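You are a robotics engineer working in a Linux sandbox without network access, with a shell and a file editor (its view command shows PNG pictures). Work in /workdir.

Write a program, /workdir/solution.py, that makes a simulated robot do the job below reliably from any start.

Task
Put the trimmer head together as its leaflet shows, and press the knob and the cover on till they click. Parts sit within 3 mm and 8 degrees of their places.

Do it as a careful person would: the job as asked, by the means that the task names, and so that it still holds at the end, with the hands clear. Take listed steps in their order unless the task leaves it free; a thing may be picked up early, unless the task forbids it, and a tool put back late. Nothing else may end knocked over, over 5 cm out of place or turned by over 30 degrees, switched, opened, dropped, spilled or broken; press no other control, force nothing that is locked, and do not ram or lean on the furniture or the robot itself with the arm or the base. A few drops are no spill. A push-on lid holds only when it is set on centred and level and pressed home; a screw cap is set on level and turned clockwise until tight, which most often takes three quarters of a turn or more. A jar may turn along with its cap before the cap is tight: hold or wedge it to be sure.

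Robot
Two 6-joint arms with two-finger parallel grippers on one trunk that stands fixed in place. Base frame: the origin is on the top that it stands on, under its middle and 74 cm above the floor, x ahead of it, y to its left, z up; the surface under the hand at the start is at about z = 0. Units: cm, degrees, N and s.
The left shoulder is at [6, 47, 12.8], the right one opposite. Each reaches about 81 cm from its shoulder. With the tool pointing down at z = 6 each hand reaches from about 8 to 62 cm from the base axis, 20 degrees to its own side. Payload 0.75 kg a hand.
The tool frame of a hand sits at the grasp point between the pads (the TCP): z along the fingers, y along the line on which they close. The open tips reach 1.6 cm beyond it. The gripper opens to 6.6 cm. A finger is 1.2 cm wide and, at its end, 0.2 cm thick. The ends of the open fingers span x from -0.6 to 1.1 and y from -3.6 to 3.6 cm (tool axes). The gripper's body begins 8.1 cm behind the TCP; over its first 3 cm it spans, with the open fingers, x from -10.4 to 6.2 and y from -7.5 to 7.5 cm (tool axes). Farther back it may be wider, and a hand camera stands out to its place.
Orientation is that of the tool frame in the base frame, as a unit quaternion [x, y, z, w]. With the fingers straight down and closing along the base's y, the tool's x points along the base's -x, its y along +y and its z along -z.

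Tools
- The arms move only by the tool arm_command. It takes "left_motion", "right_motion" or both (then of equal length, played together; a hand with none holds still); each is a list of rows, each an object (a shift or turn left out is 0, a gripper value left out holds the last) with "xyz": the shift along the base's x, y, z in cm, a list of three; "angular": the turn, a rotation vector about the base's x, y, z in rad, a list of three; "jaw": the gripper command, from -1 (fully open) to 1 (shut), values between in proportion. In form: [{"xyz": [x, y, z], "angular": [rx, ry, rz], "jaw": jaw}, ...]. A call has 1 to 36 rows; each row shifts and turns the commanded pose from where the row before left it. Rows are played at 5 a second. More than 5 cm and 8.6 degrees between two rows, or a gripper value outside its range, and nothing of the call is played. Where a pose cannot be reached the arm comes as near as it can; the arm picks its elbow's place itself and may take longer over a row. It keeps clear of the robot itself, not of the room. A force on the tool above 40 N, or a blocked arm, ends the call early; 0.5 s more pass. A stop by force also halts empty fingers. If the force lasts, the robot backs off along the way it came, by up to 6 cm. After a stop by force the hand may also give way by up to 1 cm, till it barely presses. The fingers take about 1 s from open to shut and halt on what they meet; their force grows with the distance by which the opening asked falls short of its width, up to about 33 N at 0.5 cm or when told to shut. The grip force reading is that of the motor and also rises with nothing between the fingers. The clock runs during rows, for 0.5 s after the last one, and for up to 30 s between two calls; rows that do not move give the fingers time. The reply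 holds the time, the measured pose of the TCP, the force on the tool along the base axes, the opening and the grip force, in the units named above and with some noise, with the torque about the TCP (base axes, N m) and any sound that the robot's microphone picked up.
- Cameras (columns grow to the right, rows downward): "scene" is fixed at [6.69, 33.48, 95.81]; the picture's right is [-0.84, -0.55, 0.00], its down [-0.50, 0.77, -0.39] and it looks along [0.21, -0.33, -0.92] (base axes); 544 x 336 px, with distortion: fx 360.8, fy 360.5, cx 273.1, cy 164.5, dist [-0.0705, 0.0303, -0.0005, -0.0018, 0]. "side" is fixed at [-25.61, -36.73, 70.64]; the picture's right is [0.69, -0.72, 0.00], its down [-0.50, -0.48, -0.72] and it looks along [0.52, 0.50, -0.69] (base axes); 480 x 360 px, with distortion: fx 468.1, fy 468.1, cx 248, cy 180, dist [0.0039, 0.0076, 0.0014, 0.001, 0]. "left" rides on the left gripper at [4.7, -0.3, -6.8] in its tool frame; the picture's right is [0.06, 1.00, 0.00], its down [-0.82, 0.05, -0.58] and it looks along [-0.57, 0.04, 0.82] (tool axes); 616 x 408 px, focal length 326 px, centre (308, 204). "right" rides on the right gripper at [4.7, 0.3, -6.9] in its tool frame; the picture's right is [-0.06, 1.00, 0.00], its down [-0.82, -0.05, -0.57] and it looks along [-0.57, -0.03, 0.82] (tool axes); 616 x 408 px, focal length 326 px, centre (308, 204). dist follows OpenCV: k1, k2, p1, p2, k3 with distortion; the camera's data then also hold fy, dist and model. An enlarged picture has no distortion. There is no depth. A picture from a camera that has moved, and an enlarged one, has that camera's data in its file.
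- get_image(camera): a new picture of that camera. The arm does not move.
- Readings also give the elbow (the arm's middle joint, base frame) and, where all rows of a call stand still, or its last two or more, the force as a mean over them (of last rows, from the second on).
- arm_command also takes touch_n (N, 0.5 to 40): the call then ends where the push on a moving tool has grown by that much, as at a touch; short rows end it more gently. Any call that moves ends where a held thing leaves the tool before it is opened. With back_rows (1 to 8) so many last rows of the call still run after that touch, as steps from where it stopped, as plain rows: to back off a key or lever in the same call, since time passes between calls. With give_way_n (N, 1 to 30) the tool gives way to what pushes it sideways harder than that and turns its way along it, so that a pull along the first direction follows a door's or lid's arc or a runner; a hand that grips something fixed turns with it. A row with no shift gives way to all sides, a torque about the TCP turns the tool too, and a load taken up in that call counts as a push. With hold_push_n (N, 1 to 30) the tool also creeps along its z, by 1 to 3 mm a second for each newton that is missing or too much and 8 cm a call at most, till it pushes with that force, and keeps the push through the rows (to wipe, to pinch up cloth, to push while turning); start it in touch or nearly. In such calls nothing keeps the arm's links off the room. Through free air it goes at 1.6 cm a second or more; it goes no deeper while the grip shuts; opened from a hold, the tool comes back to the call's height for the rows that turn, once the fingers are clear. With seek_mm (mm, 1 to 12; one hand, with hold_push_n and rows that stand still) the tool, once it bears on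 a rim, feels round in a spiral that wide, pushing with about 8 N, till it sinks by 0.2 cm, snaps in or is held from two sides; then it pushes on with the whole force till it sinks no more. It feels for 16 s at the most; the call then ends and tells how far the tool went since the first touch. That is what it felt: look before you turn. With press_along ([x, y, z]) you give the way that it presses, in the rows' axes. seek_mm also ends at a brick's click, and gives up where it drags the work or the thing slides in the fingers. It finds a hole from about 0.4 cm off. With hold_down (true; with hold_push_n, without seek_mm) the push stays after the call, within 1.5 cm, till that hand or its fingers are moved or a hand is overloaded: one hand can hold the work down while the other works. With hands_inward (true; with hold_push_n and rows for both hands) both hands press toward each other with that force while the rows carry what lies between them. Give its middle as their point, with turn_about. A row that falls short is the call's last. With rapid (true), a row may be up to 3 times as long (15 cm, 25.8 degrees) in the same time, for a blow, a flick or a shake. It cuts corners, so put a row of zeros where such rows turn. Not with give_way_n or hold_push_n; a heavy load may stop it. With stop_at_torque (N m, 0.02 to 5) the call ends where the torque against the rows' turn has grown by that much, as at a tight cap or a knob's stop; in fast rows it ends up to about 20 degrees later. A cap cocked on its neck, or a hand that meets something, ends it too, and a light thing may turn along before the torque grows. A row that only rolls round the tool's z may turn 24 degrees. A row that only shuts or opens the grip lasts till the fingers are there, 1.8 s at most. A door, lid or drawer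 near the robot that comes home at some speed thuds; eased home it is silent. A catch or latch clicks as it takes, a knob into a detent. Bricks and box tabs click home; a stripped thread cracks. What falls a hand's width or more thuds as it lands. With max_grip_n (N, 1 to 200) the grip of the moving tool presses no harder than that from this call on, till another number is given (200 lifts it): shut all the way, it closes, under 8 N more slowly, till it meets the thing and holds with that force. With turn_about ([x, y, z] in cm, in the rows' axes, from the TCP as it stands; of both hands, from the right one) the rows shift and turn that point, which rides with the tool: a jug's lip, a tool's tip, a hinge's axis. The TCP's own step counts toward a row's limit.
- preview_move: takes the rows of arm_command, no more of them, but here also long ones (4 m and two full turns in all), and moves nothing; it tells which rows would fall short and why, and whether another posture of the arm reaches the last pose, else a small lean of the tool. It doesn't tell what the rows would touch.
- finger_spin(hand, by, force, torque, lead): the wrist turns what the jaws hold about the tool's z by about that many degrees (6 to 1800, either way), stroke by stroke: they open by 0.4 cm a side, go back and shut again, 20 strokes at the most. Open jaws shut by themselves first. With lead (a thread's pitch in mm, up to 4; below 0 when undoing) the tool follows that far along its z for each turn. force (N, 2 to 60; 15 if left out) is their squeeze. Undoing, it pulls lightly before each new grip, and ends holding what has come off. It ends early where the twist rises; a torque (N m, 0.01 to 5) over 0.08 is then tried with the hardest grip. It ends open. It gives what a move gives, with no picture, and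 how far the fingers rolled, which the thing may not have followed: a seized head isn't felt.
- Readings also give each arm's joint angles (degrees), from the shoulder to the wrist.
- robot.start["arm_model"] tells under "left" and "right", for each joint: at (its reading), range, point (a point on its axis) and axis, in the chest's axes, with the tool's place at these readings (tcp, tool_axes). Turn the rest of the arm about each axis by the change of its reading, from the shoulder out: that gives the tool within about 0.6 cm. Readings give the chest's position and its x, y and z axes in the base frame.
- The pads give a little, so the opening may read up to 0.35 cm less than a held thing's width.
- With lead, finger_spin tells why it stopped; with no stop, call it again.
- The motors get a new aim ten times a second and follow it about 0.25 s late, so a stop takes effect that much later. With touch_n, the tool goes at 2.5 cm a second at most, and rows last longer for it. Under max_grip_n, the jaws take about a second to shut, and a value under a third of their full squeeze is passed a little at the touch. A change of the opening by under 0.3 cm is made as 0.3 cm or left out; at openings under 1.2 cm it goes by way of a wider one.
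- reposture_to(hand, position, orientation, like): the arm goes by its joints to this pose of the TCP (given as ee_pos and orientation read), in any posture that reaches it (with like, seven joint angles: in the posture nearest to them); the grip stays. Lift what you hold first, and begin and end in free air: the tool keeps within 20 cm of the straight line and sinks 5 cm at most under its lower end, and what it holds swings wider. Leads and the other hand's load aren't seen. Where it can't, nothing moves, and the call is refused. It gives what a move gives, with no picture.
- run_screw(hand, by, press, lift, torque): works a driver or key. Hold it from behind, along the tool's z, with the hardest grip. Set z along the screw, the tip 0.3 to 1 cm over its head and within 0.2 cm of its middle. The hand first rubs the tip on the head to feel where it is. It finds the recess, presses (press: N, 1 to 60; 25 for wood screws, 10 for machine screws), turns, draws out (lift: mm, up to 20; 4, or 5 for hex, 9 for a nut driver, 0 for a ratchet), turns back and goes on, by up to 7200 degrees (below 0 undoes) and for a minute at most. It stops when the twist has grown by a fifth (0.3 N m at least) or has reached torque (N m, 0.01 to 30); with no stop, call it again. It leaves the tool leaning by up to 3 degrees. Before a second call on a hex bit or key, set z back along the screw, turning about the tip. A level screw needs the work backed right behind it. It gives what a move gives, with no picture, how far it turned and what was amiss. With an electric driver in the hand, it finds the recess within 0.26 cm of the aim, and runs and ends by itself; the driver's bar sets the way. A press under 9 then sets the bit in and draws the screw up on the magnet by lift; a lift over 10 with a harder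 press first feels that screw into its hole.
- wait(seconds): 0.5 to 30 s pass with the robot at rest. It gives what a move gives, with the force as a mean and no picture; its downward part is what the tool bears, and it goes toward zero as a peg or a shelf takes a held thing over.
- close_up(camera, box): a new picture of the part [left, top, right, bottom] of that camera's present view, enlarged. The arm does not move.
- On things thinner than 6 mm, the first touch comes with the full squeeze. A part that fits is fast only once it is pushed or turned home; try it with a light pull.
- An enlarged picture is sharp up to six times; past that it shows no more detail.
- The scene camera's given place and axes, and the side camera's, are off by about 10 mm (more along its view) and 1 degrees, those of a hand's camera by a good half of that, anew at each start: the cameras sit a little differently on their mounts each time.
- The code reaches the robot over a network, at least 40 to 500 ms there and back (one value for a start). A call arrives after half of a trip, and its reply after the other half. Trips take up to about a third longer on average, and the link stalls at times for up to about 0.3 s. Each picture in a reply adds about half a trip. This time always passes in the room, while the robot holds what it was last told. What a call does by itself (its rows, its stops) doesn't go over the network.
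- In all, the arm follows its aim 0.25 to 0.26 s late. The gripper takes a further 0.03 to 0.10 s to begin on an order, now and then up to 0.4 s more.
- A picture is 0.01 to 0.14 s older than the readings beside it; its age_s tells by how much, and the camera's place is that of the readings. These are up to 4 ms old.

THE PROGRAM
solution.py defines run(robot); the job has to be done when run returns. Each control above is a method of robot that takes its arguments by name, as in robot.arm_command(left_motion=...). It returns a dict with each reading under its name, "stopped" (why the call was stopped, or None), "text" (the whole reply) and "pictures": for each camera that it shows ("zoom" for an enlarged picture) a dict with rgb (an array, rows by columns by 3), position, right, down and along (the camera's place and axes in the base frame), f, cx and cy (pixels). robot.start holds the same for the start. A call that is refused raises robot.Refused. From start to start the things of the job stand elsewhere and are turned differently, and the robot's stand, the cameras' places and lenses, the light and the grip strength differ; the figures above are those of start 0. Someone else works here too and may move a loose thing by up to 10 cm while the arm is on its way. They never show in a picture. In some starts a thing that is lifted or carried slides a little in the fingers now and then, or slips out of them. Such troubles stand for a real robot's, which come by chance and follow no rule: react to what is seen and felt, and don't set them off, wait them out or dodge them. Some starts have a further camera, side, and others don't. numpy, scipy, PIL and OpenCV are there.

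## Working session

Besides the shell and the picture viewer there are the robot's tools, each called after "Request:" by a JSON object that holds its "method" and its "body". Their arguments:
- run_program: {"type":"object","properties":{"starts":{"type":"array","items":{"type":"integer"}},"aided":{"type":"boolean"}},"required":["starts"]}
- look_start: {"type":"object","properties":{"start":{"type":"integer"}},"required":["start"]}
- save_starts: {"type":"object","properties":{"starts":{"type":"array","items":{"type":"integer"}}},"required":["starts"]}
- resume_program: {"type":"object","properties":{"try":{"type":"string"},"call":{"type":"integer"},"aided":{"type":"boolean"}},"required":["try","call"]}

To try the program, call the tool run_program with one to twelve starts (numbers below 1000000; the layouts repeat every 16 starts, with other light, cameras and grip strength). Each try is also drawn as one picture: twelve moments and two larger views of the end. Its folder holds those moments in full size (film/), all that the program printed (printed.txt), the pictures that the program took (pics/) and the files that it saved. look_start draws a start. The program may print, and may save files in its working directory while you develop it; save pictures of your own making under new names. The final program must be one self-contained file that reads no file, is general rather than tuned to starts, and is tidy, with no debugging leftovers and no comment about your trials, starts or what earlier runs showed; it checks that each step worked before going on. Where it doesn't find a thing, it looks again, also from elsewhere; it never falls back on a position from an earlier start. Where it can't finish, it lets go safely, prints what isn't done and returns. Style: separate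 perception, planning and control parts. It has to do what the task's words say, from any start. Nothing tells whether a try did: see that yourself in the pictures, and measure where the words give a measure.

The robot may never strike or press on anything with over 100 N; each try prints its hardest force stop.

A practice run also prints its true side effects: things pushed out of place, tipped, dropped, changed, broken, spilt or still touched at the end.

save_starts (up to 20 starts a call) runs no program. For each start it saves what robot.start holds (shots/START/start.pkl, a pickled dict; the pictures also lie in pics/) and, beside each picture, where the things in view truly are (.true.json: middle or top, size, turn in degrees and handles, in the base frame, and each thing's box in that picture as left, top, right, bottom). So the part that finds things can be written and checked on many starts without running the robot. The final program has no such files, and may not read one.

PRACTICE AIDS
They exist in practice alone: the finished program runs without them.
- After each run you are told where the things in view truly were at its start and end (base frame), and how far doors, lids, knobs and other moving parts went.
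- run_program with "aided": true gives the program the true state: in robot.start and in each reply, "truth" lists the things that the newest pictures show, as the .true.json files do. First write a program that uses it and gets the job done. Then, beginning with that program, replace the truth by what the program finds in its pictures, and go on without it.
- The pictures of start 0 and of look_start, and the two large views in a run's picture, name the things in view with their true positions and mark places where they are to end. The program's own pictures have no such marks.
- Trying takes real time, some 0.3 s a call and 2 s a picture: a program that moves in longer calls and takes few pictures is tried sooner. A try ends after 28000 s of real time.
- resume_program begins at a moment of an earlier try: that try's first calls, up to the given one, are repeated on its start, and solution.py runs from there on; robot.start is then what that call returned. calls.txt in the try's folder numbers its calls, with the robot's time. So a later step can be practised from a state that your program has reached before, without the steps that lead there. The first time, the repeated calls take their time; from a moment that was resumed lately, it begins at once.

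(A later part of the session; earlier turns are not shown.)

```bash
cd /workdir; n=$(grep -n "SETBACK the cover slipped" runs/046_start226/notes.txt | head -1 | cut -d: -f1); tail -n +$((n-8)) runs/046_start226/notes.txt | cut -c1-150 | head -70
```

```text
[430]     l 3r tip [37.11 -4.31  2.01] w6.57 [-7.5, 12.6, -0.7]  
[431]     l 3r tip [37.08 -4.21  1.49] w6.57 [5.5, -8.2, 0.5]  
[432]   find#208 l cover TRAC 0.80 n462 at [37.07 -4.28  0.05] yaw -63.4 d [ 0.01 -0.    0.05] [ 0.1 -0.   0. ]
[433]     l 6r tip [37.07 -4.2   1.48] w5.32 [2.2, -4.2, 0.9]  
[434]   find#209 l cover TRAC 0.80 n445 at [37.23 -4.39  0.04] yaw -63.4 d [ 0.16 -0.11  0.04] [-0.  -0.1  0. ]
[435]     l 5r tip [36.96 -4.09  2.8 ] w5.32 [3.0, -5.2, -3.2]  part [37.12 -4.28  1.32] t0.3 y-63.5 
[435] FIT left  cpu 161
[435] PEER left  cpu 161
[436] SETBACK the cover slipped out of the fingers
[436] RECOVER cpu 161
[437]     l 6r tip [37.77  5.05  6.73] w2.2 [-1.9, 1.2, 0.1]  
[438]     l 7r tip [37.72  5.14  9.51] w2.2 [2.6, -3.3, -2.9]  
[439]     r 6r tip [ 27.63 -47.19  26.67] w6.6 [-1.6, 0.7, -2.3]  
[439] RUMMAGE cover cpu 161
[440]     l 10r tip [24.84 18.92 12.54] w6.6 [4.7, -5.7, 0.0]  
[442]   find#210 l housing TRAC 0.81 n1193 at [27.69 14.57 -0.03] yaw -73.1 d [ 0.02  0.03 -0.03] [-0.3  0.1 -0.1]
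[443]   find#211 l cover PROP 0.72 n76 at [27.66 14.08  1.29] yaw 16.2 d [-0.03 -0.49 -1.71] [-9.4 13.5 88.7]
[443] OVERVIEW cpu 166
[444]     l 17r tip [27.72 46.93 26.19] w6.6 [1.3, -1.6, -3.1]  
[446] SETBACK there is no way to take the cover
[446] RECOVER cpu 167
[447]     l 6r tip [27.75 46.92 26.25] w6.6 [1.2, -1.5, -2.1]  
[448]     r 6r tip [ 27.65 -47.23  26.71] w6.6 [-0.5, 1.2, -1.0]  
[449]     l 13r tip [25.14 18.33 23.44] w6.6 [-2.1, 4.3, -2.7]  
[450] SCAN left cpu 167
[451]   find#212 l cover REST 0.83 n525 at [38.1  -0.14 -0.05] yaw -67.0 d [ 0.1  -0.14 -0.05] [  0.2   0.1 -67. ]
[451] TAKE left cover   cpu 170
[452]     l 13r tip [38.16  0.05  7.63] w6.6 [-10.7, 15.2, -3.2]  
[454]   find#213 l cover TRAC 0.85 n425 at [37.97 -0.2  -0.01] yaw -67.5 d [-0.13 -0.06 -0.01] [ 0.   0.  -0.5]
[455]     l 5r tip [37.96 -0.21  3.67] w6.6 [1.4, -1.8, 1.1]  
[456]   find#214 l cover TRAC 0.84 n415 at [37.97 -0.21  0.03] yaw -67.8 d [-0.   -0.02  0.03] [ 0.1 -0.  -0.3]
[457]     l 6r tip [37.94 -0.19  1.31] w6.6 [2.1, -4.5, 2.8]  
[458]     l 3r tip [38.   -0.27  1.52] w6.6 [5.2, -6.8, -1.0]  
[459]   find#215 l cover TRAC 0.82 n480 at [37.92 -0.16  0.04] yaw -67.2 d [-0.04  0.06  0.04] [ 0.1 -0.   0.6]
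[460]     l 6r tip [38.   -0.27  1.56] w5.32 [3.1, -4.3, -0.5]  
[461]   find#216 l cover TRAC 0.82 n469 at [38.02 -0.14  0.07] yaw -67.5 d [0.09 0.02 0.07] [ 0.1 -0.  -0.3]
[462]     l 5r tip [37.89 -0.14  2.85] w5.32 [0.7, -2.2, -4.0]  part [37.89 -0.    1.29] t0.3 y-67.7 
[462] FIT left  cpu 171
[462] PEER left  cpu 171
[463]     l 14r tip [35.7  16.89  9.45] w5.32 [3.8, -5.2, -1.2]  part [35.72 17.02  7.89] t0.2 y-73.3 
[464]   find#217 l cover HELD 0.82 n471 at [35.73 17.    7.98] yaw -72.8 d [-0.01 -0.07  0.47] [0.1 0.  0.4]
[464]   find#218 l cover HELD 0.82 n471 at [35.73 17.    7.98] yaw -72.8 d [-0.15  0.4   0.03] [17.3  5.1  0.4]
[464]   find#219 l cover HELD 0.82 n471 at [35.73 17.    7.98] yaw -72.8 d [-0.01 -0.07  0.07] [0.1 0.  0.4]
[464]   find#220 l housing TRAC 0.82 n80 at [27.64 14.62  0.02] yaw -73.5 d [-0.05  0.04  0.02] [-0.   0.  -0.4]
[465]     l 7r tip [27.72 14.44  9.32] w5.32 [5.5, -8.7, -0.5]  part [27.73 14.49  7.83] t0.2 y-73.3 
[466]     l 6r tip [27.74 14.48  7.57] w5.32 [0.2, -0.9, 3.0]  part [27.76 14.53  6.08] t0.2 y-72.9 
[467]   find#221 l cover HELD 0.83 n469 at [27.76 14.63  6.07] yaw -72.8 d [-0.  -0.   0.4] [ 0. -0.  0.]
[467]   find#222 l cover HELD 0.83 n470 at [27.76 14.63  6.07] yaw -72.8 d [-0.13  0.44 -0.06] [17.3  5.   0. ]
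[467]   find#223 l cover HELD 0.83 n469 at [27.76 14.63  6.07] yaw -72.8 d [-0. -0. -0.] [ 0. -0.  0.]
[468]   find#224 l housing TRAC 0.87 n131 at [27.68 14.64  0.03] yaw -73.7 d [-0.01  0.07  0.03] [ 0.   0.  -0.6]
[469]     l 5r tip [27.77 14.46  7.17] w5.32 [1.2, -1.8, 3.1]  part [27.79 14.51  5.67] t0.2 y-73.3 
[470]     l 3r tip [27.73 14.57  7.16] w5.32 [1.8, -2.7, -1.3]  part [27.75 14.62  5.67] t0.2 y-72.8 
[471]     l 3r tip [27.67 14.55  7.15] w5.32 [2.4, -3.5, -1.1]  part [27.68 14.6   5.66] t0.1 y-73.1 
[472]     l 6r tip [27.73 14.5   6.76] w5.32 [1.3, -1.7, 2.3]  part [27.74 14.55  5.27] t0.2 y-72.9 
[473]     l 6r tip [27.67 14.49  6.38] w5.32 [0.4, -2.2, 3.8]  part [27.68 14.54  4.89] t0.3 y-73.0 
[474]     l 6r tip [27.69 14.54  5.93] w5.32 [-1.4, 2.5, 1.0]  part [27.7  14.6   4.44] t0.3 y-73.1 
[475]     l 6r tip [27.69 14.51  5.57] w5.32 [2.8, -5.1, 0.7]  part [27.7  14.55  4.07] t0.3 y-72.8 
[476]     l 6r tip [27.67 14.42  5.07] w5.32 [-1.3, 2.1, 2.2]  part [27.68 14.47  3.58] t0.2 y-73.3 
[477]     l 7r tip [27.64 14.46  4.65] w5.32 [-1.5, 1.1, 2.5]  part [27.66 14.51  3.16] t0.3 y-72.9 
[478]   find#225 l cover HELD 0.81 n352 at [27.66 14.62  3.15] yaw -73.1 d [0.   0.01 0.39] [-0.  -0.  -0.1]
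[478]   find#226 l cover HELD 0.81 n352 at [27.66 14.62  3.15] yaw -73.1 d [-0.13  0.45 -0.07] [17.3  4.9 -0.2]
[478]   find#227 l cover HELD 0.81 n352 at [27.66 14.62  3.15] yaw -73.1 d [ 0.    0.01 -0.01] [-0.  -0.  -0.1]
[478]   find#228 l housing TRAC 0.80 n116 at [27.61 14.87  0.25] yaw -71.9 d [-0.08  0.29  0.25] [-0.1 -0.   1.2]
[478] PUSH_HOME left  cpu 180
[479]     l 6r tip [27.67 14.47  4.63] w5.29 [-1.3, 1.9, 3.1]  part [27.69 14.53  3.13] t0.1 y-73.3 
[480]     l 4r tip [27.67 14.48  4.61] w5.29 [-0.1, 0.5, 10.8]  part [27.69 14.53  3.1 ] t0.1 y-73.4 
[481]     l 4r tip [27.67 14.48  4.6 ] w5.29 [0.3, -0.4, 17.0]  part [27.69 14.53  3.1 ] t0.2 y-73.4 
[482]     l 4r tip [27.68 14.47  4.59] w5.29 [0.8, -0.1, 21.7]  part [27.71 14.53  3.08] t0.2 y-73.5 
[483]     l 4r tip [27.65 14.44  4.5 ] w5.29 [0.2, -1.5, 23.3]  part [27.68 14.49  2.99] t0.3 y-73.5 ['heard: snap']
[484]     l 4r tip [27.65 14.45  4.52] w5.29 [-1.7, 1.7, -1.4]  part [27.67 14.51  3.01] t0.3 y-73.6 
```

```bash
cd /workdir && cat mk.sh && wc -l src/*.py && cat src/j_scout.py
```

```text
#!/bin/bash
cd /workdir; if [ -n "$1" ]; then cat src/*.py exp/log.py "$@" > solution.py; else cat src/*.py > solution.py; fi; python3 -m py_compile solution.py
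   114 src/a_geom.py
    81 src/b_shape.py
   242 src/c_parts.py
   235 src/d_fit.py
    67 src/e_chain.py
   100 src/f_survey.py
   213 src/g_sight.py
   279 src/h_bench.py
   190 src/i_arm.py
   249 src/j_scout.py
   234 src/k_job.py
  2004 total


class Scout:
    """Takes the cameras to where they can find the parts, and keeps the bench's record up to date."""

    GRID = [(x, y * side, 1.0) for x, y in [(28, 0), (30, 22), (42, 0), (14, 12), (44, 24), (16, 32), (30, 42), (4, 24),
                                            (54, 12), (48, 44)] for side in (1, -1)]
    DISTANCES = [(32, 26, 20, 40), (27, 33, 21, 40), (22, 28, 36)]

    def __init__(self, robot):
        self.robot = robot
        self.arms = [Arm(robot, side) for side in ("left", "right")]
        self.bench = Bench([arm.chain.shoulder for arm in self.arms])
        self.planner = Planner(self.bench, self.arms)
        self.survey = Survey([arm.calibration for arm in self.arms])
        self.fixed = [camera for camera in ("scene", "side") if camera in robot.start["pictures"]]
        self.charts, self.calibrated = [], False

    def park(self, arm):
        goal = pose(np.r_[arm.chain.shoulder[:2] + (22, 0), 28], hand_down(0))
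        if norm(gap(arm.tool, goal)[:3]) > 5:
            arm.travel(self.planner.way(arm, goal, arm.hull()))

    def move(self, arm, goal, opening=None, skip=None, pace=3.5):
        for other in self.arms:
            if other is not arm:
                self.park(other)
        corners = self.planner.way(arm, goal, arm.hull(opening), skip)
        try:
            arm.travel(corners, pace, opening)
        except Blocked:
            arm.refused.append(corners[-1])
            raise

    def look_at(self, point, distances, arms=None, **how):
        """A sight of a point from the best place that an arm reaches, or None."""
        arm, tool = self.planner.outlook(point, distances, arms, **how)
        if arm is None:
            return None
        self.move(arm, tool, WIDEST)
        return Sight(arm)

    def overview(self):
        """Looks at the bench with the fixed cameras, the arms out of their way."""
        for arm in self.arms:
            self.park(arm)
        pictures = [Picture(self.robot.get_image(camera=camera)["pictures"][camera]) for camera in self.fixed]
        self.charts = [Chart(picture, picture.told) for picture in pictures]
        self.bench.bumps = self.charts[0].bumps()

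    def patches(self, chart, colour):
        return [point for point in chart.patches(colour) if self.bench.vacant(point, chart.eye)]

    def leads(self, parts):
        """Points to look at for missing parts: where they last were, where their colours show, then everywhere."""
        yield from [part.last * (1, 1, 0) + UP for part in parts if part.last is not None]
        if all(part.place is not None for part in parts):
            return
        self.overview()
        for rank in range(6):
            for chart, colour in itertools.product(self.charts, dict.fromkeys(part.kind.colour for part in parts)):
                if any(part.rest is None and part.kind.colour == colour for part in parts):
                    yield from self.patches(chart, colour)[rank:rank + 1]
        yield from np.array(self.GRID)

    def sweep(self, parts, distances, arms=None):
        """Sights of one lead after another, till these parts are found."""
        sights = []
        for point in self.leads(parts):
            if all(part.place is not None for part in parts):
                return
            ring = point + lifted(polar(5.0, np.arange(8) * np.pi / 4), 0)
            if not any(sight.shows(ring).all() and norm(point - sight.eye[:3, 3]) < 42 for sight in sights):
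                sight = self.look_at(point, distances, arms, slant=15 * DEG)
                if sight:
                    sights.append(sight)
                    yield sight

    def prepare(self):
        """Finds the leaflet and the housing, and learns from the housing how the arms' readings err."""
        for arm in self.arms:
            self.survey.add(arm.calibration, None, Sight(arm).fit_fingers())
        self.overview()
        self.bench.leaflet = find_leaflet(self.charts)
        first = self.spot_housing()
        arms = sorted(self.arms, key=lambda arm: arm.side != first.side)
        stays = [self.calibrate(arm, 5) for arm in arms]
        for arm in arms:
            if self.survey.merge(*stays[-2:]):
                break
            stays.append(self.calibrate(arm, 2))
        self.bench.housing.lies(stays[-1].level)
        self.measure_leaflet()
        self.calibrated = True

    def spot_housing(self, arms=None):
        """Finds the housing with a camera whose pose is known but roughly, and gives the sight that showed it."""
        housing = self.bench.housing
        housing.rest = None
        for distances in self.DISTANCES:
            for sight in self.sweep([housing], distances, arms):
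                for point in self.patches(sight.chart(), HOUSING.colour)[:3]:
                    fit = self.fit_housing(sight, upright(*point[:2]), 3.0)
                    if fit:
                        housing.lies(Stay(fit.found).level)
                        return sight
        raise Stuck("the housing is nowhere to be seen")

    @staticmethod
    def fit_housing(sight, guess, doubt):
        guesses = [raised(guess, z) for z in ((-1.5, -0.5, 0.5, 1.5) if doubt > 2 else (0,))]
        fit = sight.find(HOUSING, guesses, doubt, UNKNOWN, any_turn=doubt > 2)
        return fit if fit.share > 0.62 and fit.count > 100 else None

    def calibrate(self, arm, count):
        """Looks at the housing with the wrist in postures as different as may be, and gives its latest stay."""
        housing, used, stay, views = self.bench.housing, [], None, []
        for _ in range(count + 7):
            views = views or [(cost, tool, arm.angles_for(tool)) for distance in (19, 25, 32, 40) for cost, tool
                              in self.planner.outlooks(arm, housing.last, distance, 18 * DEG, 4, (-15, 0, 15))]
            if not views:
                break
            _, tool, angles = max(views, key=lambda view: -view[0] / 12 + min(
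                [norm((view[2] - other) * (1, 1, 1, 2, 2, 0.7)) for other in used], default=0))
            used.append(angles)
            self.move(arm, tool, WIDEST)
            sight = Sight(arm)
            fit = self.fit_housing(sight, stay.place, 1.5) if stay else self.fit_housing(sight, housing.rest, 4.5)
            if fit is None:
                self.spot_housing([arm])
                stay, views, count = None, [], count + bool(stay)
                continue
            stay = stay or Stay(fit.found)
            fit.place = min((fit.place @ alike for alike in HOUSING.alike),
                            key=lambda place: norm(gap(sight.eye @ place, stay.place)[3:]))
            self.survey.add(arm.calibration, sight.angles, fit, stay)
            housing.lies(stay.level)
            count -= 1
            if count == 0:
                return stay
        raise Setback(f"the {arm.side} hand's camera doesn't get to see the housing")

    def measure_leaflet(self):
        """Looks at the corners of the leaflet's foot from near by."""
        rough = self.bench.leaflet
        points = np.array([(44, 15, 0), (44, -15, 0)]) if rough is None else apply(
            rough, [(0, side * (LEAFLET_HALF_WIDTH - 4), 0) for side in (-1, 1)])
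        sights = [self.look_at(point, (32, 38), slant=15 * DEG, room=4) for point in points]
        charts = [sight.chart() for sight in sights if sight]
        found = find_leaflet(charts, rough) if charts else None
        self.bench.leaflet = rough if found is None else found

    def scan(self, sight):
        """Notes the missing parts that a sight shows on the bench."""
        bench, chart = self.bench, sight.chart()
        for colour in dict.fromkeys(part.kind.colour for part in bench.missing):
            kinds = list(dict.fromkeys(part.kind for part in bench.parts if part.kind.colour == colour))
            ring = lifted(polar(kinds[0].radius, np.arange(12) * np.pi / 6), 0)
            for point in self.patches(chart, colour)[:8]:
                wanted = [part for part in bench.missing if part.kind in kinds]
                if not wanted or norm(point - sight.eye[:3, 3]) > 48 or sight.shows(point + ring).mean() < 0.8:
                    continue
                fit = sight.identify(point, kinds, bench.around(point), {HOUSING: bench.shape_of(bench.housing)},
                                     any(part.searches > 1 for part in wanted))
                for part in wanted:
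                    if fit and fit.kind is part.kind and bench.vacant(apply(fit.found, part.kind.middle), sight.eye):
                        part.lies(fit.found)

    def rummage(self, part):
        """Looks for a missing part in and on the housing."""
        bench, housing, kind = self.bench, self.bench.housing, part.kind
        sight = self.look_at(housing.last, (21, 25, 30))
        if sight is None or not self.measure(sight, housing, 1.2, any_turn=True):
            return
        others, fits = bench.around(housing.last, part), []
        seats = [seat for other, seat in bench.steps_left() if other is kind]
        for seat in seats:
            guesses = [housing.rest @ raised(seat, z) @ spin for z in (0, kind.entry / 2, kind.entry)
                       for spin in kind.standing((0, 0))]
            fits.append(sight.find(kind, guesses, 1.2, PROPPED, others, any_turn=True))
            for tilt in range(20, 81, 15) if kind.radius < 2 else ():
                guesses = [housing.rest @ seat @ guess for guess in kind.cocked(tilt)]
                fits.append(sight.find(kind, guesses, 1.2, PROPPED, others, picture=fits[-1].picture))
        for point in apply(housing.rest, lifted(polar(2.9, np.arange(8) * np.pi / 4), 1.4)) if kind.radius < 2 else ():
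            fits.append(sight.identify(point, [kind], others, {}, True, floor=0.4))
        fits = [fit for fit in fits if fit and fit.share > CERTAIN and fit.count >= ENOUGH
                and all(norm(fit.found[:3, 3] - place[:3, 3]) > 0.7 or other is not kind for other, place in others)]
        if fits:
            part.lies(max(fits, key=lambda fit: fit.evidence).found)
            for seat in seats:
                if not kind.clicks and sight.agree(kind, housing.rest @ seat, part.rest):
                    part.rest, part.seat = None, seat

    def seek(self):
        """Looks for the missing parts that it hasn't yet given up on; tells whether there were any."""
        bench = self.bench
        parts = [part for part in bench.missing if part.searches < len(self.DISTANCES)]
        distances = self.DISTANCES[min((part.searches for part in parts), default=0)]
        for part in parts:
            part.searches += 1
            if part.searches > 1 and part.last is not None and bench.housing.rest is not None:
                self.rummage(part)
        for sight in self.sweep(parts, distances):
            self.scan(sight)
        return bool(parts)

    def sits(self, arm, part):
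        """Tells whether a part shows in its seat, or gives None if no view shows the seat."""
        housing, verdict = self.bench.housing, None
        for distances in ((21, 25, 30), (17, 28, 34)):
            sight = self.look_at((housing.last + part.last) / 2, distances, [arm])
            if sight and self.measure(sight, housing, 1.2, any_turn=True):
                fit = sight.find(part.kind, [part.place], 0.1, SEATED, self.bench.around(housing.last, part))
                if fit.share > SURE and sight.agree(part.kind, part.place, fit.found):
                    return True
                verdict = False if fit.count >= ENOUGH else verdict
        return verdict

    def measure(self, sight, part, doubt, load=None, any_turn=False):
        """Measures a resting part anew; tells whether it is still there, or gives None if it is hidden."""
        others = self.bench.around(part.last, part) + ([(load.part.kind, sight.tool @ load.hold)] if load else [])
        spread = TRACKED if part.rest[2, 3] == 0 else PROPPED
        shifts = lifted(polar(0.5, np.arange(6) * np.pi / 3), 0) if part.kind is HOUSING else []
        turns = {SPRING: range(30, 360, 30), EYELET: range(-60, 61, 6) if any_turn else ()}.get(part.kind, ())
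        guesses = [part.rest] + [pose(shift) @ part.rest for shift in shifts]
        guesses += [part.rest @ upright(0, 0, 0, turn * DEG) for turn in turns]
        fit = sight.find(part.kind, guesses, doubt, spread, others, self.bench.shape_of(part), any_turn=any_turn)
        if fit.count < ENOUGH * (2 if part.kind is HOUSING else 1):
            return None
        if fit.share > SURE:
            part.lies(fit.found)
        return fit.share > SURE

    def measure_hold(self, sight, load):
        """Measures how a part lies in the fingers, in which it may have swung or slid; tells whether it is there."""
        def swung(degrees):
            return sight.tool @ pose(TIP, rot([0, degrees * DEG, 0])) @ pose(-TIP) @ load.hold

        kind, known = load.part.kind, sight.tool @ load.hold
        find = partial(sight.find, kind, spread=HELD, others=self.bench.around(known[:3, 3]), any_turn=True)
        slide = find([raised(swung(degrees), -way) for degrees in (0, -5, 5) for way in (0.4, 0.8, 1.2)], 0.7)
        swing = find([swung(degrees) for degrees in range(-18, 19, 3)], 0.3, picture=slide.picture)
        fit = find([known], 0.05, picture=slide.picture)
        for other, margin in ((swing, 0.015), (slide, 0.02)):
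            fit = other if other.share > fit.share + margin else fit
        if fit.share < SURE - 0.1:
            return False
        load.hold = inv(sight.tool) @ fit.found
        return True
```

```bash
cd /workdir && cat src/k_job.py
```

```text
class Job:
    """Puts the trimmer head together step by step, and takes up a step again when it goes wrong."""

    PECKS = [(0, 0), (0, 0), (0, 0.06), (0, -0.06), (0.06, 0), (-0.06, 0),
             (0.05, 0.1), (-0.05, -0.1), (-0.1, 0.05), (0.1, -0.05)]
    PUSHES = (8, 14, 19, 24, 28, 32)
    PATIENCE = 24

    def __init__(self, robot):
        self.robot, self.scout = robot, Scout(robot)
        self.arms, self.bench, self.planner = self.scout.arms, self.scout.bench, self.scout.planner
        self.mishaps, self.dead_ends = (Setback, robot.Refused, ArithmeticError, ValueError, cv2.error), 0

    def run(self):
        troubled = False
        for _ in range(self.PATIENCE):
            try:
                if troubled:
                    self.recover()
                if not self.scout.calibrated:
                    self.scout.prepare()
                while self.bench.steps_left():
                    self.advance()
                break
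            except Stuck as reason:
                print("Giving up:", reason)
                break
            except self.mishaps as setback:
                print("Taking a step up again:", setback)
                troubled = True
        self.withdraw()
        left = [kind.name for kind, _ in self.bench.steps_left()]
        print("Not fitted: " + ", ".join(left) if left else "The trimmer head is together.")

    def advance(self):
        """Fits the next part, or moves it or the housing to where it can be fitted."""
        bench, planner = self.bench, self.planner
        if self.scout.seek():
            return
        kind, seat = bench.steps_left()[0]
        if bench.housing.rest is None or not bench.loose(kind):
            raise Stuck(f"the {kind.name if bench.housing.rest is not None else 'housing'} is nowhere to be seen")
        parts = [part for part in bench.loose(kind) if bench.astray(part)] or bench.loose(kind)
        fitters = planner.fitters(parts[0], seat)
        if fitters:
            best = min(fitters, key=fitters.get)
            part = min(parts, key=lambda part: norm(part.last - best.chain.shoulder))
        else:
            part, seat, fitters = bench.housing, None, dict.fromkeys(self.arms, 0)
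        route = next(planner.routes(part, seat, fitters), None)
        if route is None or not route[3]:
            self.scout.overview()
            route = next(planner.routes(part, seat, fitters), None)
        if route is None:
            part.rest, self.dead_ends = None, self.dead_ends + 1
            raise (Stuck if self.dead_ends > 3 else Setback)(f"there is no way to take the {part.kind.name}")
        arm, grasp, tool, direct = route
        part.tried.append((arm, grasp))
        self.take(arm, part, grasp, tool)
        if direct:
            part.seat = self.fit(arm, seat)
            if not kind.clicks and self.scout.sits(arm, part) is False:
                part.seat, part.searches = None, 1
                raise Setback(f"the {kind.name} is not in its seat")
        else:
            self.put(arm, planner.staging(arm, part, arm.load.hold, grasp.opening, fitters))

    def take(self, arm, part, grasp, tool):
        """Grasps a loose part and lifts it."""
        def look(doubt):
            if not self.scout.measure(Sight(arm), part, doubt):
                part.rest = None
                raise Setback(f"the {kind.name} is not where it was")
            tools = [part.rest @ alike @ inv(grasp.hold) for alike in kind.alike]
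            return min(tools, key=lambda other: norm(gap(tool, other)))

        kind = part.kind
        clear = apply(part.rest, kind.hull)[:, 2].max() + 1.0 - apply(tool, TIP)[2]
        for back in (7, 4, 2):
            far = raised(tool, clear) @ pose(-back * UP)
            if np.isfinite(self.planner.cost(arm, far, hand_hull(WIDEST), part, room=1.0)):
                self.scout.move(arm, far, WIDEST)
                tool = look(1.5)
                break
        self.scout.move(arm, raised(tool, clear), grasp.opening, pace=2.0)
        arm.settle(raised(tool, clear), within=0.15)
        tool = look(0.8)
        part.balked.append(tool)
        arm.go(tool, 0.7)
        arm.settle(tool)
        look(0.4)
        arm.jaws(0, kind.grip)
        gripped = abs(arm.opening - grasp.width + 0.1) < 0.35 if grasp.fits else arm.opening > 0.6
        if not gripped or not self.scout.measure(Sight(arm), part, 0.5, any_turn=not grasp.fits):
            part.rest = None
            raise Setback(f"the {kind.name} is not in the fingers as it should be")
        arm.load, part.rest, part.balked = Load(part, inv(arm.tool) @ part.rest, arm.opening), None, []
        self.lift(arm)

    def lift(self, arm, least=1.5):
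        """Takes the hand straight up, till it and its load are clear of the housing."""
        points, housing = apply(arm.tool, arm.hull()), self.bench.housing
        over = np.linalg.norm(points[:, :2] - housing.last[:2], axis=1) < HOUSING.radius + 0.5
        top = max([HOUSING.height] + [part.seat[2, 3] + part.kind.height for part in self.bench.seated])
        arm.rise(max(least, top + 1 - points[over, 2].min(initial=np.inf)))

    def watch(self, arm, doubt):
        """Looks at what the hand holds and, given how far off it may be, at the housing."""
        sight, housing = Sight(arm), self.bench.housing
        if not self.scout.measure_hold(sight, arm.load):
            raise Setback(f"the {arm.load.part.kind.name} is not seen in the fingers")
        if self.scout.measure(sight, housing, doubt, arm.load) is False and not self.scout.measure(
                sight, housing, 2.0, arm.load, any_turn=True):
            housing.rest = None
            raise Setback("the housing is not where it was")

    def peer(self, arm, above):
        """Looks at the housing from above it, or from beside that pose if the load is so wide as to hide it."""
        if arm.load.part.kind.radius > 3:
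            asides = [above @ pose(polar(8.5, angle * DEG).tolist() + [0]) for angle in (90, -90, 60, -60)]
            costs = [self.planner.cost(arm, aside, arm.hull(), room=1) + norm(gap(arm.tool, aside)[:3]) / 4
                     for aside in asides]
            options = ranked(zip(costs, asides))
            if options:
                self.scout.move(arm, options[0][1], pace=2.5)
                return self.watch(arm, 1.2)
        self.scout.move(arm, above, pace=2.5)
        self.watch(arm, 1.2)

    def fit(self, arm, seat):
        """Sets the held part into the housing and lets go; gives its pose there."""
        def goal(rise, turn=0.0, shift=(0, 0)):
            return self.bench.housing.rest @ pose((*shift, rise)) @ seat @ upright(0, 0, 0, turn) @ inv(load.hold)

        def height():
            return (arm.tool @ load.hold)[2, 3] - seat[2, 3]

        def sink(shift):
            """Lowers the part; where it is held up, presses it lightly and tries its turns. Gives the last of them."""
            free = True
            for turn in kind.turns:
                stalled = False
                while not stalled:
                    before = height()
                    if free:
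                        arm.go(goal(max(before - 0.45, -0.2), turn, shift), 0.15, free=False)
                    else:
                        arm.press(goal(before, turn, shift), load.hold[:3, 3], 3.5)
                    moved = before - height() > 0.15
                    stalled, free = not (moved or free), moved
                    if height() < (0.38 if stalled else 0.2):
                        return turn
            return turn

        load, kind, first = arm.load, arm.load.part.kind, arm.load.part.kind.turns[0]
        home = 0.6 if kind.clicks else kind.entry * 0.6
        seat = self.planner.seating(arm, load.part, load.hold, load.width, seat, held=True)[1]
        if seat is None:
            raise Setback(f"the {kind.name} can't be fitted as it is held")
        for attempt, shift in enumerate(self.PECKS):
            if attempt == 0 or kind.radius > 3 and attempt % 2 == 0:
                self.peer(arm, goal(kind.entry + 2.5, first))
                self.scout.move(arm, goal(kind.entry + 2.5, first), pace=2.5)
            arm.go(goal(kind.entry + 0.7, first), 0.6)
            arm.settle(goal(kind.entry + 0.7, first), load.hold[:3, 3])
            self.watch(arm, 0.5)
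            arm.go(goal(kind.entry + 0.3, first, shift), 0.3)
            arm.settle(goal(kind.entry + 0.3, first, shift), load.hold[:3, 3], 0.04, 10)
            turn = sink(shift)
            if height() < home:
                self.watch(arm, 0.5)
                if height() < home and self.push_home(arm, lambda: goal(height(), turn)):
                    self.let_go(arm)
                    return seat @ upright(0, 0, 0, turn)
            arm.go(raised(arm.tool, kind.entry + 0.5 - height()), 0.4, free=False)
        self.bench.housing.rest = None
        raise Setback(f"the {kind.name} does not go in")

    def push_home(self, arm, here):
        """Presses the held part down, a snap fit till it clicks; tells whether that worked."""
        load, before = arm.load, arm.clicks
        if load.part.kind.clicks:
            arm.jaws(0)
        for force in self.PUSHES if load.part.kind.clicks else (3,):
            arm.press(here(), load.hold[:3, 3], force)
            if arm.clicks > before:
                break
        arm.press(here(), load.hold[:3, 3], 0)
        return arm.clicks > before or not load.part.kind.clicks

    def let_go(self, arm):
        load, arm.load = arm.load, None
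        place = arm.tool @ load.hold
        load.part.last = apply(place, load.part.kind.middle)
        arm.jaws(min(load.width + 1.4, WIDEST))
        arm.rise(load.part.kind.highest(place) + 1.2 - apply(arm.tool, TIP)[2])

    def put(self, arm, place):
        """Stands the held part on the bench."""
        load = arm.load
        if place is None:
            place = load.part.kind.resting(load.origin[:3, 3], (arm.tool @ load.hold)[:3, :3])
        self.scout.move(arm, raised(place, 1.5) @ inv(load.hold), pace=2.5)
        self.scout.measure_hold(Sight(arm), load)
        arm.go(raised(place, 0.4) @ inv(load.hold), 0.5)
        arm.go(raised(place, -0.25) @ inv(load.hold), 0.2, free=False)
        self.let_go(arm)

    def recover(self):
        """Gets the hands clear and empty."""
        for arm in self.arms:
            if arm.load:
                arm.jaws(0, arm.load.part.kind.grip)
                self.lift(arm)
                self.put(arm, self.planner.refuge(arm))
                continue
            arm.jaws(min(arm.opening + 1.4, WIDEST))
            if self.bench.housing.last is not None and apply(arm.tool, TIP)[2] < 9:
                self.lift(arm, 3)

    def withdraw(self):
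        """Lets go of what is still held, and takes the hands away."""
        unloading = [self.recover] if any(arm.load for arm in self.arms) else []
        for action in unloading + [partial(self.scout.park, arm) for arm in self.arms]:
            try:
                action()
            except self.mishaps as setback:
                print("Could not withdraw:", setback)


def run(robot):
    Job(robot).run()
```

```bash
cd /workdir && cat src/g_sight.py && sed -n 1,279p src/h_bench.py | grep -n "def \|^class " && grep -n "def outlook" -A32 src/h_bench.py
```

```text
# How far a part may be from a guess, along and about the base's axes (the tool's, if it is held)
RESTING = (2, 2, 0.04, 0.002, 0.002, 0.2)
TRACKED = (2, 2, 0.04, 0.002, 0.002, 0.03)
PROPPED = (2, 2, 0.6, 0.15, 0.15, 0.2)
UNKNOWN = (3, 3, 3, 0.1, 0.1, 0.1)
HELD = (0.4, 0.04, 0.4, 0.03, 0.2, 0.05)
SEATED = (0.15, 0.15, 0.15, 0.05, 0.05, 0.2)

# The share of a part's edges that must show where it is expected, and where it is newly found
SURE, CERTAIN = 0.58, 0.67
# The least number of edge points by which a part is judged
ENOUGH = 70


class Sight:
    """What a hand's camera shows while the arm rests."""

    def __init__(self, arm):
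        self.robot, self.side, self.calibration = arm.robot, arm.side, arm.calibration
        self.wide = Picture(self.robot.get_image(camera=self.side)["pictures"][self.side])
        self.first = self.angles = arm.chain.agree(arm.angles, self.wide.told @ inv(self.calibration.given_mount))
        self.fingers = finger_shape(arm.opening)

    def heed(self, picture):
        """Takes on the posture in which a picture was taken, since the arm creeps while it rests."""
        creep = gap(*(one.told @ inv(self.calibration.given_mount) for one in (self.wide, picture)))
        self.angles = self.first + np.linalg.lstsq(self.calibration.chain.jacobian(self.first), creep, rcond=1e-3)[0]

    @property
    def tool(self):
        return self.calibration.tool(self.angles)

    @property
    def eye(self):
        return self.tool @ self.calibration.mount

    def screens(self, others=()):
        """The faces that may hide things: the fingers, and other parts given as (kind, pose)."""
        faces = [apply(inv(self.calibration.mount), self.fingers.faces)]
        return np.vstack(faces + [apply(inv(self.eye) @ place, kind.shape.faces) for kind, place in others])

    def shows(self, points):
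        seen = apply(inv(self.eye), points)
        return self.wide.inside(self.wide.project(seen), 4) & (seen[:, 2] > 1) & ~hidden(seen, self.screens())

    def close_up(self, point, radius):
        """An enlarged picture of a ball, or the wide one if that shows it as well."""
        centre = apply(inv(self.eye), point)
        half = radius * self.wide.focal[0] * norm(centre) / max(centre[2], 1) ** 2
        share = max(2 * half / self.wide.size[1], 1 / 6)
        if share > 0.85:
            return self.wide
        size = self.wide.size * share
        corner = np.clip(self.wide.project(centre) - size / 2, 0, self.wide.size - size)
        box = [int(round(value)) for value in (*corner, *(corner + size))]
        return Picture(self.robot.close_up(camera=self.side, box=box)["pictures"]["zoom"])

    def fit_fingers(self):
        told = inv(self.calibration.given_mount)
        shifts = itertools.product((-0.8, 0, 0.8), (-0.5, 0, 0.5), (-0.9, -0.3, 0.3, 0.9))
        found = search(self.wide, self.fingers, [told @ pose(shift) for shift in shifts], 14)
        stiffness = np.diag([1.0] * 3 + [2500] * 3)
        return max((fit_edges(self.wide, self.fingers, place, told, stiffness) for _, place, _ in found[:6]),
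                   key=lambda fit: fit.share)

    def find(self, kind, guesses, doubt, spread, others=(), shape=None, picture=None, any_turn=False):
        """Looks for a part within `doubt` cm of guessed poses; gives the best fit, with its pose in the base frame."""
        shape, middle = shape or kind.shape, apply(guesses[0], kind.middle)
        picture = picture or self.close_up(middle, np.hypot(kind.radius, kind.height / 2) + doubt)
        self.heed(picture)
        eye, screens = self.eye, self.screens(others)
        axes = (self.tool if spread is HELD else np.eye(4))[:3, :3].T @ eye[:3, :3]

        def fitted(place, prior):
            turn = np.kron(np.eye(2), axes @ prior[:3, :3])
            stiffness = turn.T @ np.diag(np.power(spread, -2.0)) @ turn
            stiffness[5, 5] += 0 if kind.period else 1e6
            return fit_edges(picture, shape, place, prior, stiffness, screens)

        guesses = [inv(eye) @ guess for guess in guesses]
        reach = doubt * picture.focal[0] / norm(middle - eye[:3, 3]) + 4
        fits = [fitted(place, guess) for _, place, guess in search(picture, shape, guesses, reach, screens)[:3]]
        fit = max(fits, key=lambda fit: fit.share, default=Fit(guesses[0], 0.0, 0, np.eye(6)))
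        if any_turn and kind.period and kind.radius > 3 and fit.share > 0.3:
            match = partial(turned_match, picture, shape, fit.place, screens)
            spin = small_spin(match) if spread is HELD else any_spin(match)
            place = fit.place @ upright(0, 0, 0, spin * DEG)
            fit = fitted(place, place)
        fit.found, fit.picture, fit.kind = eye @ fit.place, picture, kind
        return fit

    def identify(self, point, kinds, others, shapes, thorough, floor=0.0):
        """The fit of the part that stands about a point, or None; if thorough, it may also be propped or toppled."""
        def fits(guesses, spread, heights=(0,), among=kinds):
            found = [self.find(kind, [raised(guess, floor + z) for z in heights for guess in guesses(kind, point)],
                               1.5, spread, others, shapes.get(kind), picture, True)
                     for kind in among if guesses(kind, point)]
            return [fit for fit in found if fit.count >= ENOUGH and -0.3 < fit.kind.lowest(fit.found) - floor < 1.8]

        def best(options):
            return max(options, key=lambda fit: fit.evidence, default=None)

        picture = self.close_up(point, max(kind.radius for kind in kinds) + 2.0)
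        fit = best(fit for fit in fits(Kind.standing, RESTING) if fit.share > CERTAIN)
        if fit is None or fit.share < 0.72:
            odd = fits(Kind.standing, PROPPED, (0.4, 1.2), [kind for kind in kinds if thorough or kind.radius > 2])
            odd += fits(Kind.toppled, RESTING) if thorough else []
            other = best(fit for fit in odd if fit.share > CERTAIN + 0.02)
            if fit is None or other and other.evidence > 1.3 * fit.evidence:
                return other
        return fit

    def agree(self, kind, place, found):
        """Whether two poses of a part are one, as far as this sight can tell."""
        off, ray = apply(found, kind.middle) - apply(place, kind.middle), unit(place[:3, 3] - self.eye[:3, 3])
        askew = min(tilt_of(inv(place) @ found @ alike) for alike in kind.alike)
        return norm(np.cross(off, ray)) < 0.25 and norm(off) < 0.7 and askew < 7 * DEG

    def chart(self):
        return Chart(self.wide, self.eye, self.screens())


class Chart:
    """The colours of a picture, set against that of the bench's wood."""

    CELL = 0.25
    CELLS = np.moveaxis(np.indices((320, 456)), 0, -1) * CELL + (-8, -57)
    PATCHES = {"black": (1.9, 4.5, 6.5, 0.45), "white": (2.4, 3.5, 5.0, 0.45), "blue": (1.3, 4.5, 7.0, 0.4),
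               "orange": (1.5, 2.0, 4.0, 0.45), "metal": (1.2, 0.9, 2.2, 0.15)}

    def __init__(self, picture, eye, screens=()):
        self.picture, self.eye = picture, eye
        red, light, blue = cv2.split(np.log(cv2.GaussianBlur(picture.rgb.astype(np.float32), (0, 0), 0.6) + 8))
        red, cool = red - light, blue - red
        wood = (cool < -0.4) & (light > 4.2)
        if wood.any():
            red, light, cool = (layer - np.median(layer[wood]) for layer in (red, light, cool))
        grey = np.clip((cool - 0.12) / 0.3, 0, 1)
        usual = cv2.medianBlur(np.uint8(np.clip(light * 50 + 128, 0, 255)), 61) / 50 - 2.56
        glint = np.clip(2 * np.abs(light - usual) - 0.3, 0, 0.5)
        masks = {"black": grey * (light < -0.55) * (cool < 0.85), "white": grey * (light > 0.05) * (cool < 0.85),
                 "blue": cool > 0.85, "orange": red > 0.25, "metal": np.maximum(grey, glint), "light": light}
        covered = np.zeros(light.shape, np.uint8)
        for face in screens:
            cv2.fillConvexPoly(covered, np.int32(picture.project(face).clip(-5000, 5000)), 1)
        covered = cv2.dilate(covered, np.ones((9, 9), np.uint8)) > 0
        self.masks = {colour: np.where(covered, np.nan, mask).astype(np.float32) for colour, mask in masks.items()}

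    def sample(self, colour, points):
        """A mask's values at points of the room; NaN where the picture doesn't show them."""
        seen = apply(inv(self.eye), points)
        pixels = self.picture.project(seen)
        shown = self.picture.inside(pixels) & (seen[..., 2] > 0.6 * np.linalg.norm(seen, axis=-1))
        return np.where(shown, self.picture.colours(pixels, self.masks[colour])[..., 0], np.nan)

    def plan(self, colour, height):
        points = np.dstack([self.CELLS, np.full(self.CELLS.shape[:2], height)])
        return points, np.nan_to_num(self.sample(colour, points)).astype(np.float32)

    def patches(self, colour):
        """The middles of patches that have a part's colour and about its size, the clearest first."""
        height, radius, limit, least = self.PATCHES[colour]
        points, plan = self.plan(colour, height)
        plan = cv2.morphologyEx(plan, cv2.MORPH_TOPHAT, np.ones((2 * int(limit / self.CELL) + 1,) * 2, np.uint8))
        disc = cv2.getStructuringElement(cv2.MORPH_ELLIPSE, (2 * int(radius / self.CELL) + 1,) * 2)
        ring = np.pad(np.zeros_like(disc), 10, constant_values=1)
        plan = cv2.filter2D(plan, -1, np.pad(disc, 10) / disc.sum() - ring / ring.sum())
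        plan, found = cv2.GaussianBlur(plan, (0, 0), 1.5), []
        while plan.max() > least:
            found.append(points[np.unravel_index(plan.argmax(), plan.shape)])
            plan[np.linalg.norm(points - found[-1], axis=2) < 2 * radius + 0.5] = 0
        return found

    def bumps(self):
        """The points of the top that are not plain wood."""
        points, plan = self.plan("light", 0.5)
        usual = cv2.medianBlur(np.uint8(np.clip(plan * 40 + 128, 0, 255)), 51) / 40 - 3.2
        contrast = cv2.GaussianBlur(np.abs(cv2.GaussianBlur(plan, (0, 0), 1.5) - usual), (0, 0), 3)
        return points[::4, ::4][contrast[::4, ::4] > 0.12][:, :2]


def find_leaflet(charts, rough=None):
    """The pose of the leaflet's foot, with x to its back: where a white sheet stands out best. None if none does."""
    half, top = LEAFLET_HALF_WIDTH, LEAFLET_HEIGHT
    across, up = np.linspace(1 - half, half - 1, 14), np.linspace(1, top - 1, 9)

    def whites(chart, places, out):
        flat = [*itertools.product(across, (-out, top + out)), *itertools.product((-half - out, half + out), up)]
        x, y, z = np.transpose([(LEAFLET_SLOPE * z if z > 0 else z, y, max(z, 0)) for y, z in flat])
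        cos, sin = np.cos(places[:, 2:]), np.sin(places[:, 2:])
        points = np.dstack([places[:, :1] + cos * x - sin * y, places[:, 1:2] + sin * x + cos * y, z + 0 * cos])
        return chart.sample("white", points)

    def contrasts(places, depths):
        steps = [whites(chart, places, -depth) - whites(chart, places, depth) for chart in charts for depth in depths]
        return np.nan_to_num(steps).mean(axis=(0, 2)) * len(charts)

    def refined(place):
        for step, depths in ((1.0, (1, 3)), (0.3, (0.4, 1, 2.5))):
            places = place + step * np.array(list(itertools.product(range(-4, 5), repeat=3))) * (1, 1, 2 * DEG)
            values = contrasts(places, depths)
            place = places[values.argmax()]
        return values.max(), place

    if rough is None:
        starts = np.array(list(itertools.product(range(30, 72, 3), range(-45, 46, 3), np.arange(-48, 49, 8) * DEG)))
        starts = starts[np.argsort(-contrasts(starts, (1.5, 3, 5)))[:8]]
    else:
        starts = [np.r_[rough[:2, 3], yaw_of(rough)]]
    value, (x, y, yaw) = max(map(refined, starts), key=lambda result: result[0])
    return upright(x, y, 0, yaw) if value > 0.2 else None
7:class Part:
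10:    def __init__(self, kind, housing=None):
15:    def lies(self, place):
22:    def place(self):
28:class Bench:
34:    def __init__(self, shoulders):
41:    def seated(self):
45:    def missing(self):
48:    def loose(self, kind):
51:    def astray(self, part):
55:    def steps_left(self):
59:    def shape_of(self, part):
68:    def others(self, part):
73:    def around(self, point, part=None):
77:    def vacant(self, point, eye):
82:    def gaps(self, points, skip=None):
99:def hand_down(yaw, lean=(0, 0)):
104:def ranked(options):
109:class Planner:
114:    def __init__(self, bench, arms):
117:    def gaps(self, tool, hull, skip):
121:    def cost(self, arm, tool, hull, skip=None, rise=0.0, room=0.1, margin=1.0):
134:    def outlooks(self, arm, point, distance, slant=25 * DEG, room=2.5, sways=(0,)):
148:    def outlook(self, point, distances, arms=None, **how):
156:    def picks(self, part):
158:        def balks(tool):
170:    def seating(self, arm, part, hold, width, seat, held=False):
185:    def fitters(self, part, seat):
192:    def stagings(self, part, fitters):
206:    def strain(arm, spots, extent):
213:    def staging(self, arm, part, hold, opening, fitters, keep_off=0.0):
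229:    def refuge(self, arm):
241:    def tipped(kind, place, tool, angle):
246:    def routes(self, part, seat, fitters):
257:    def way(self, arm, goal, hull, skip=None):
259:        def gaps(angles):
262:        def above(angles, height):
134:    def outlooks(self, arm, point, distance, slant=25 * DEG, room=2.5, sways=(0,)):
135-        """Poses in which the hand's camera sees a point from a distance, `slant` off the tool's axis."""
136-        out = point[:2] - arm.chain.shoulder[:2]
137-        bearing = np.arctan2(out[1], out[0])
138-        ray = np.array([-np.sin(slant), 0, np.cos(slant)])
139-        hull, options = hand_hull(WIDEST), []
140-        for yaw, reach, sway in itertools.product(np.arange(-150, 151, 30), (-20, 0, 15, 30, 45), sways):
141-            turn = hand_down(bearing + yaw * DEG, polar(reach * DEG, bearing - np.pi / 2) + polar(sway * DEG, bearing))
142-            tool = pose(point - turn @ (arm.calibration.mount[:3, 3] + distance * ray), turn)
143-            oblique = np.arccos(-(turn @ ray)[2])
144-            if apply(tool, hull)[:, 2].min() > self.OVER_ALL:
145-                options.append((self.cost(arm, tool, hull, room=room) + (oblique / 0.4) ** 2, tool))
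146-        return ranked(options)
147-
148:    def outlook(self, point, distances, arms=None, **how):
149-        """The best arm and pose for a look at a point, from the first distance that allows one."""
150-        for distance in distances:
151-            for _, arm, tool in ranked((cost, arm, tool) for arm in arms or self.arms
152-                                       for cost, tool in self.outlooks(arm, point, distance, **how)[:1]):
153-                return arm, tool
154-        return None, None
155-
156-    def picks(self, part):
157-        """Each arm's best poses for each grasp of a loose part; those like one that has failed cost more."""
158-        def balks(tool):
159-            return sum(abs(tool[:3, 1] @ other[:3, 1]) > 0.85 and norm(gap(tool, other)[:3]) < 2.5
160-                       for other in part.balked)
161-
162-        options, rise, skip = [], part.kind.height / 2 + 2, None if part is self.bench.housing else part
163-        for arm, grasp in itertools.product(self.arms, part.kind.grasps):
164-            hull, extra = hand_hull(grasp.opening), grasp.cost + 1.5 * part.tried.count((arm, grasp))
165-            tools = [part.rest @ alike @ inv(grasp.hold) for alike in part.kind.alike]
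166-            options += ranked((self.cost(arm, tool, hull, skip, rise) + extra + 5 * balks(tool), arm, grasp, tool)
167-                              for tool in tools)[:2]
168-        return ranked(options)
169-
170-    def seating(self, arm, part, hold, width, seat, held=False):
171-        """The cost of fitting a part that is held like this, and its best pose in the housing's frame.
172-
173-        A hold that is only planned must leave a margin for how it will turn out.
174-        """
175-        kind, hull, options = part.kind, hand_hull(width), []
176-        lean, room, margin = (45 * DEG, -0.25, 0.0) if held else (kind.lean + DEG, 0.05, 1.0)
177-        for alike in kind.alike:
178-            tools = [self.bench.housing.rest @ seat @ alike @ upright(0, 0, 0, turn) @ inv(hold)
179-                     for turn in {min(kind.turns), max(kind.turns)}]
180-            if lean_of(tools[0]) < lean:
```

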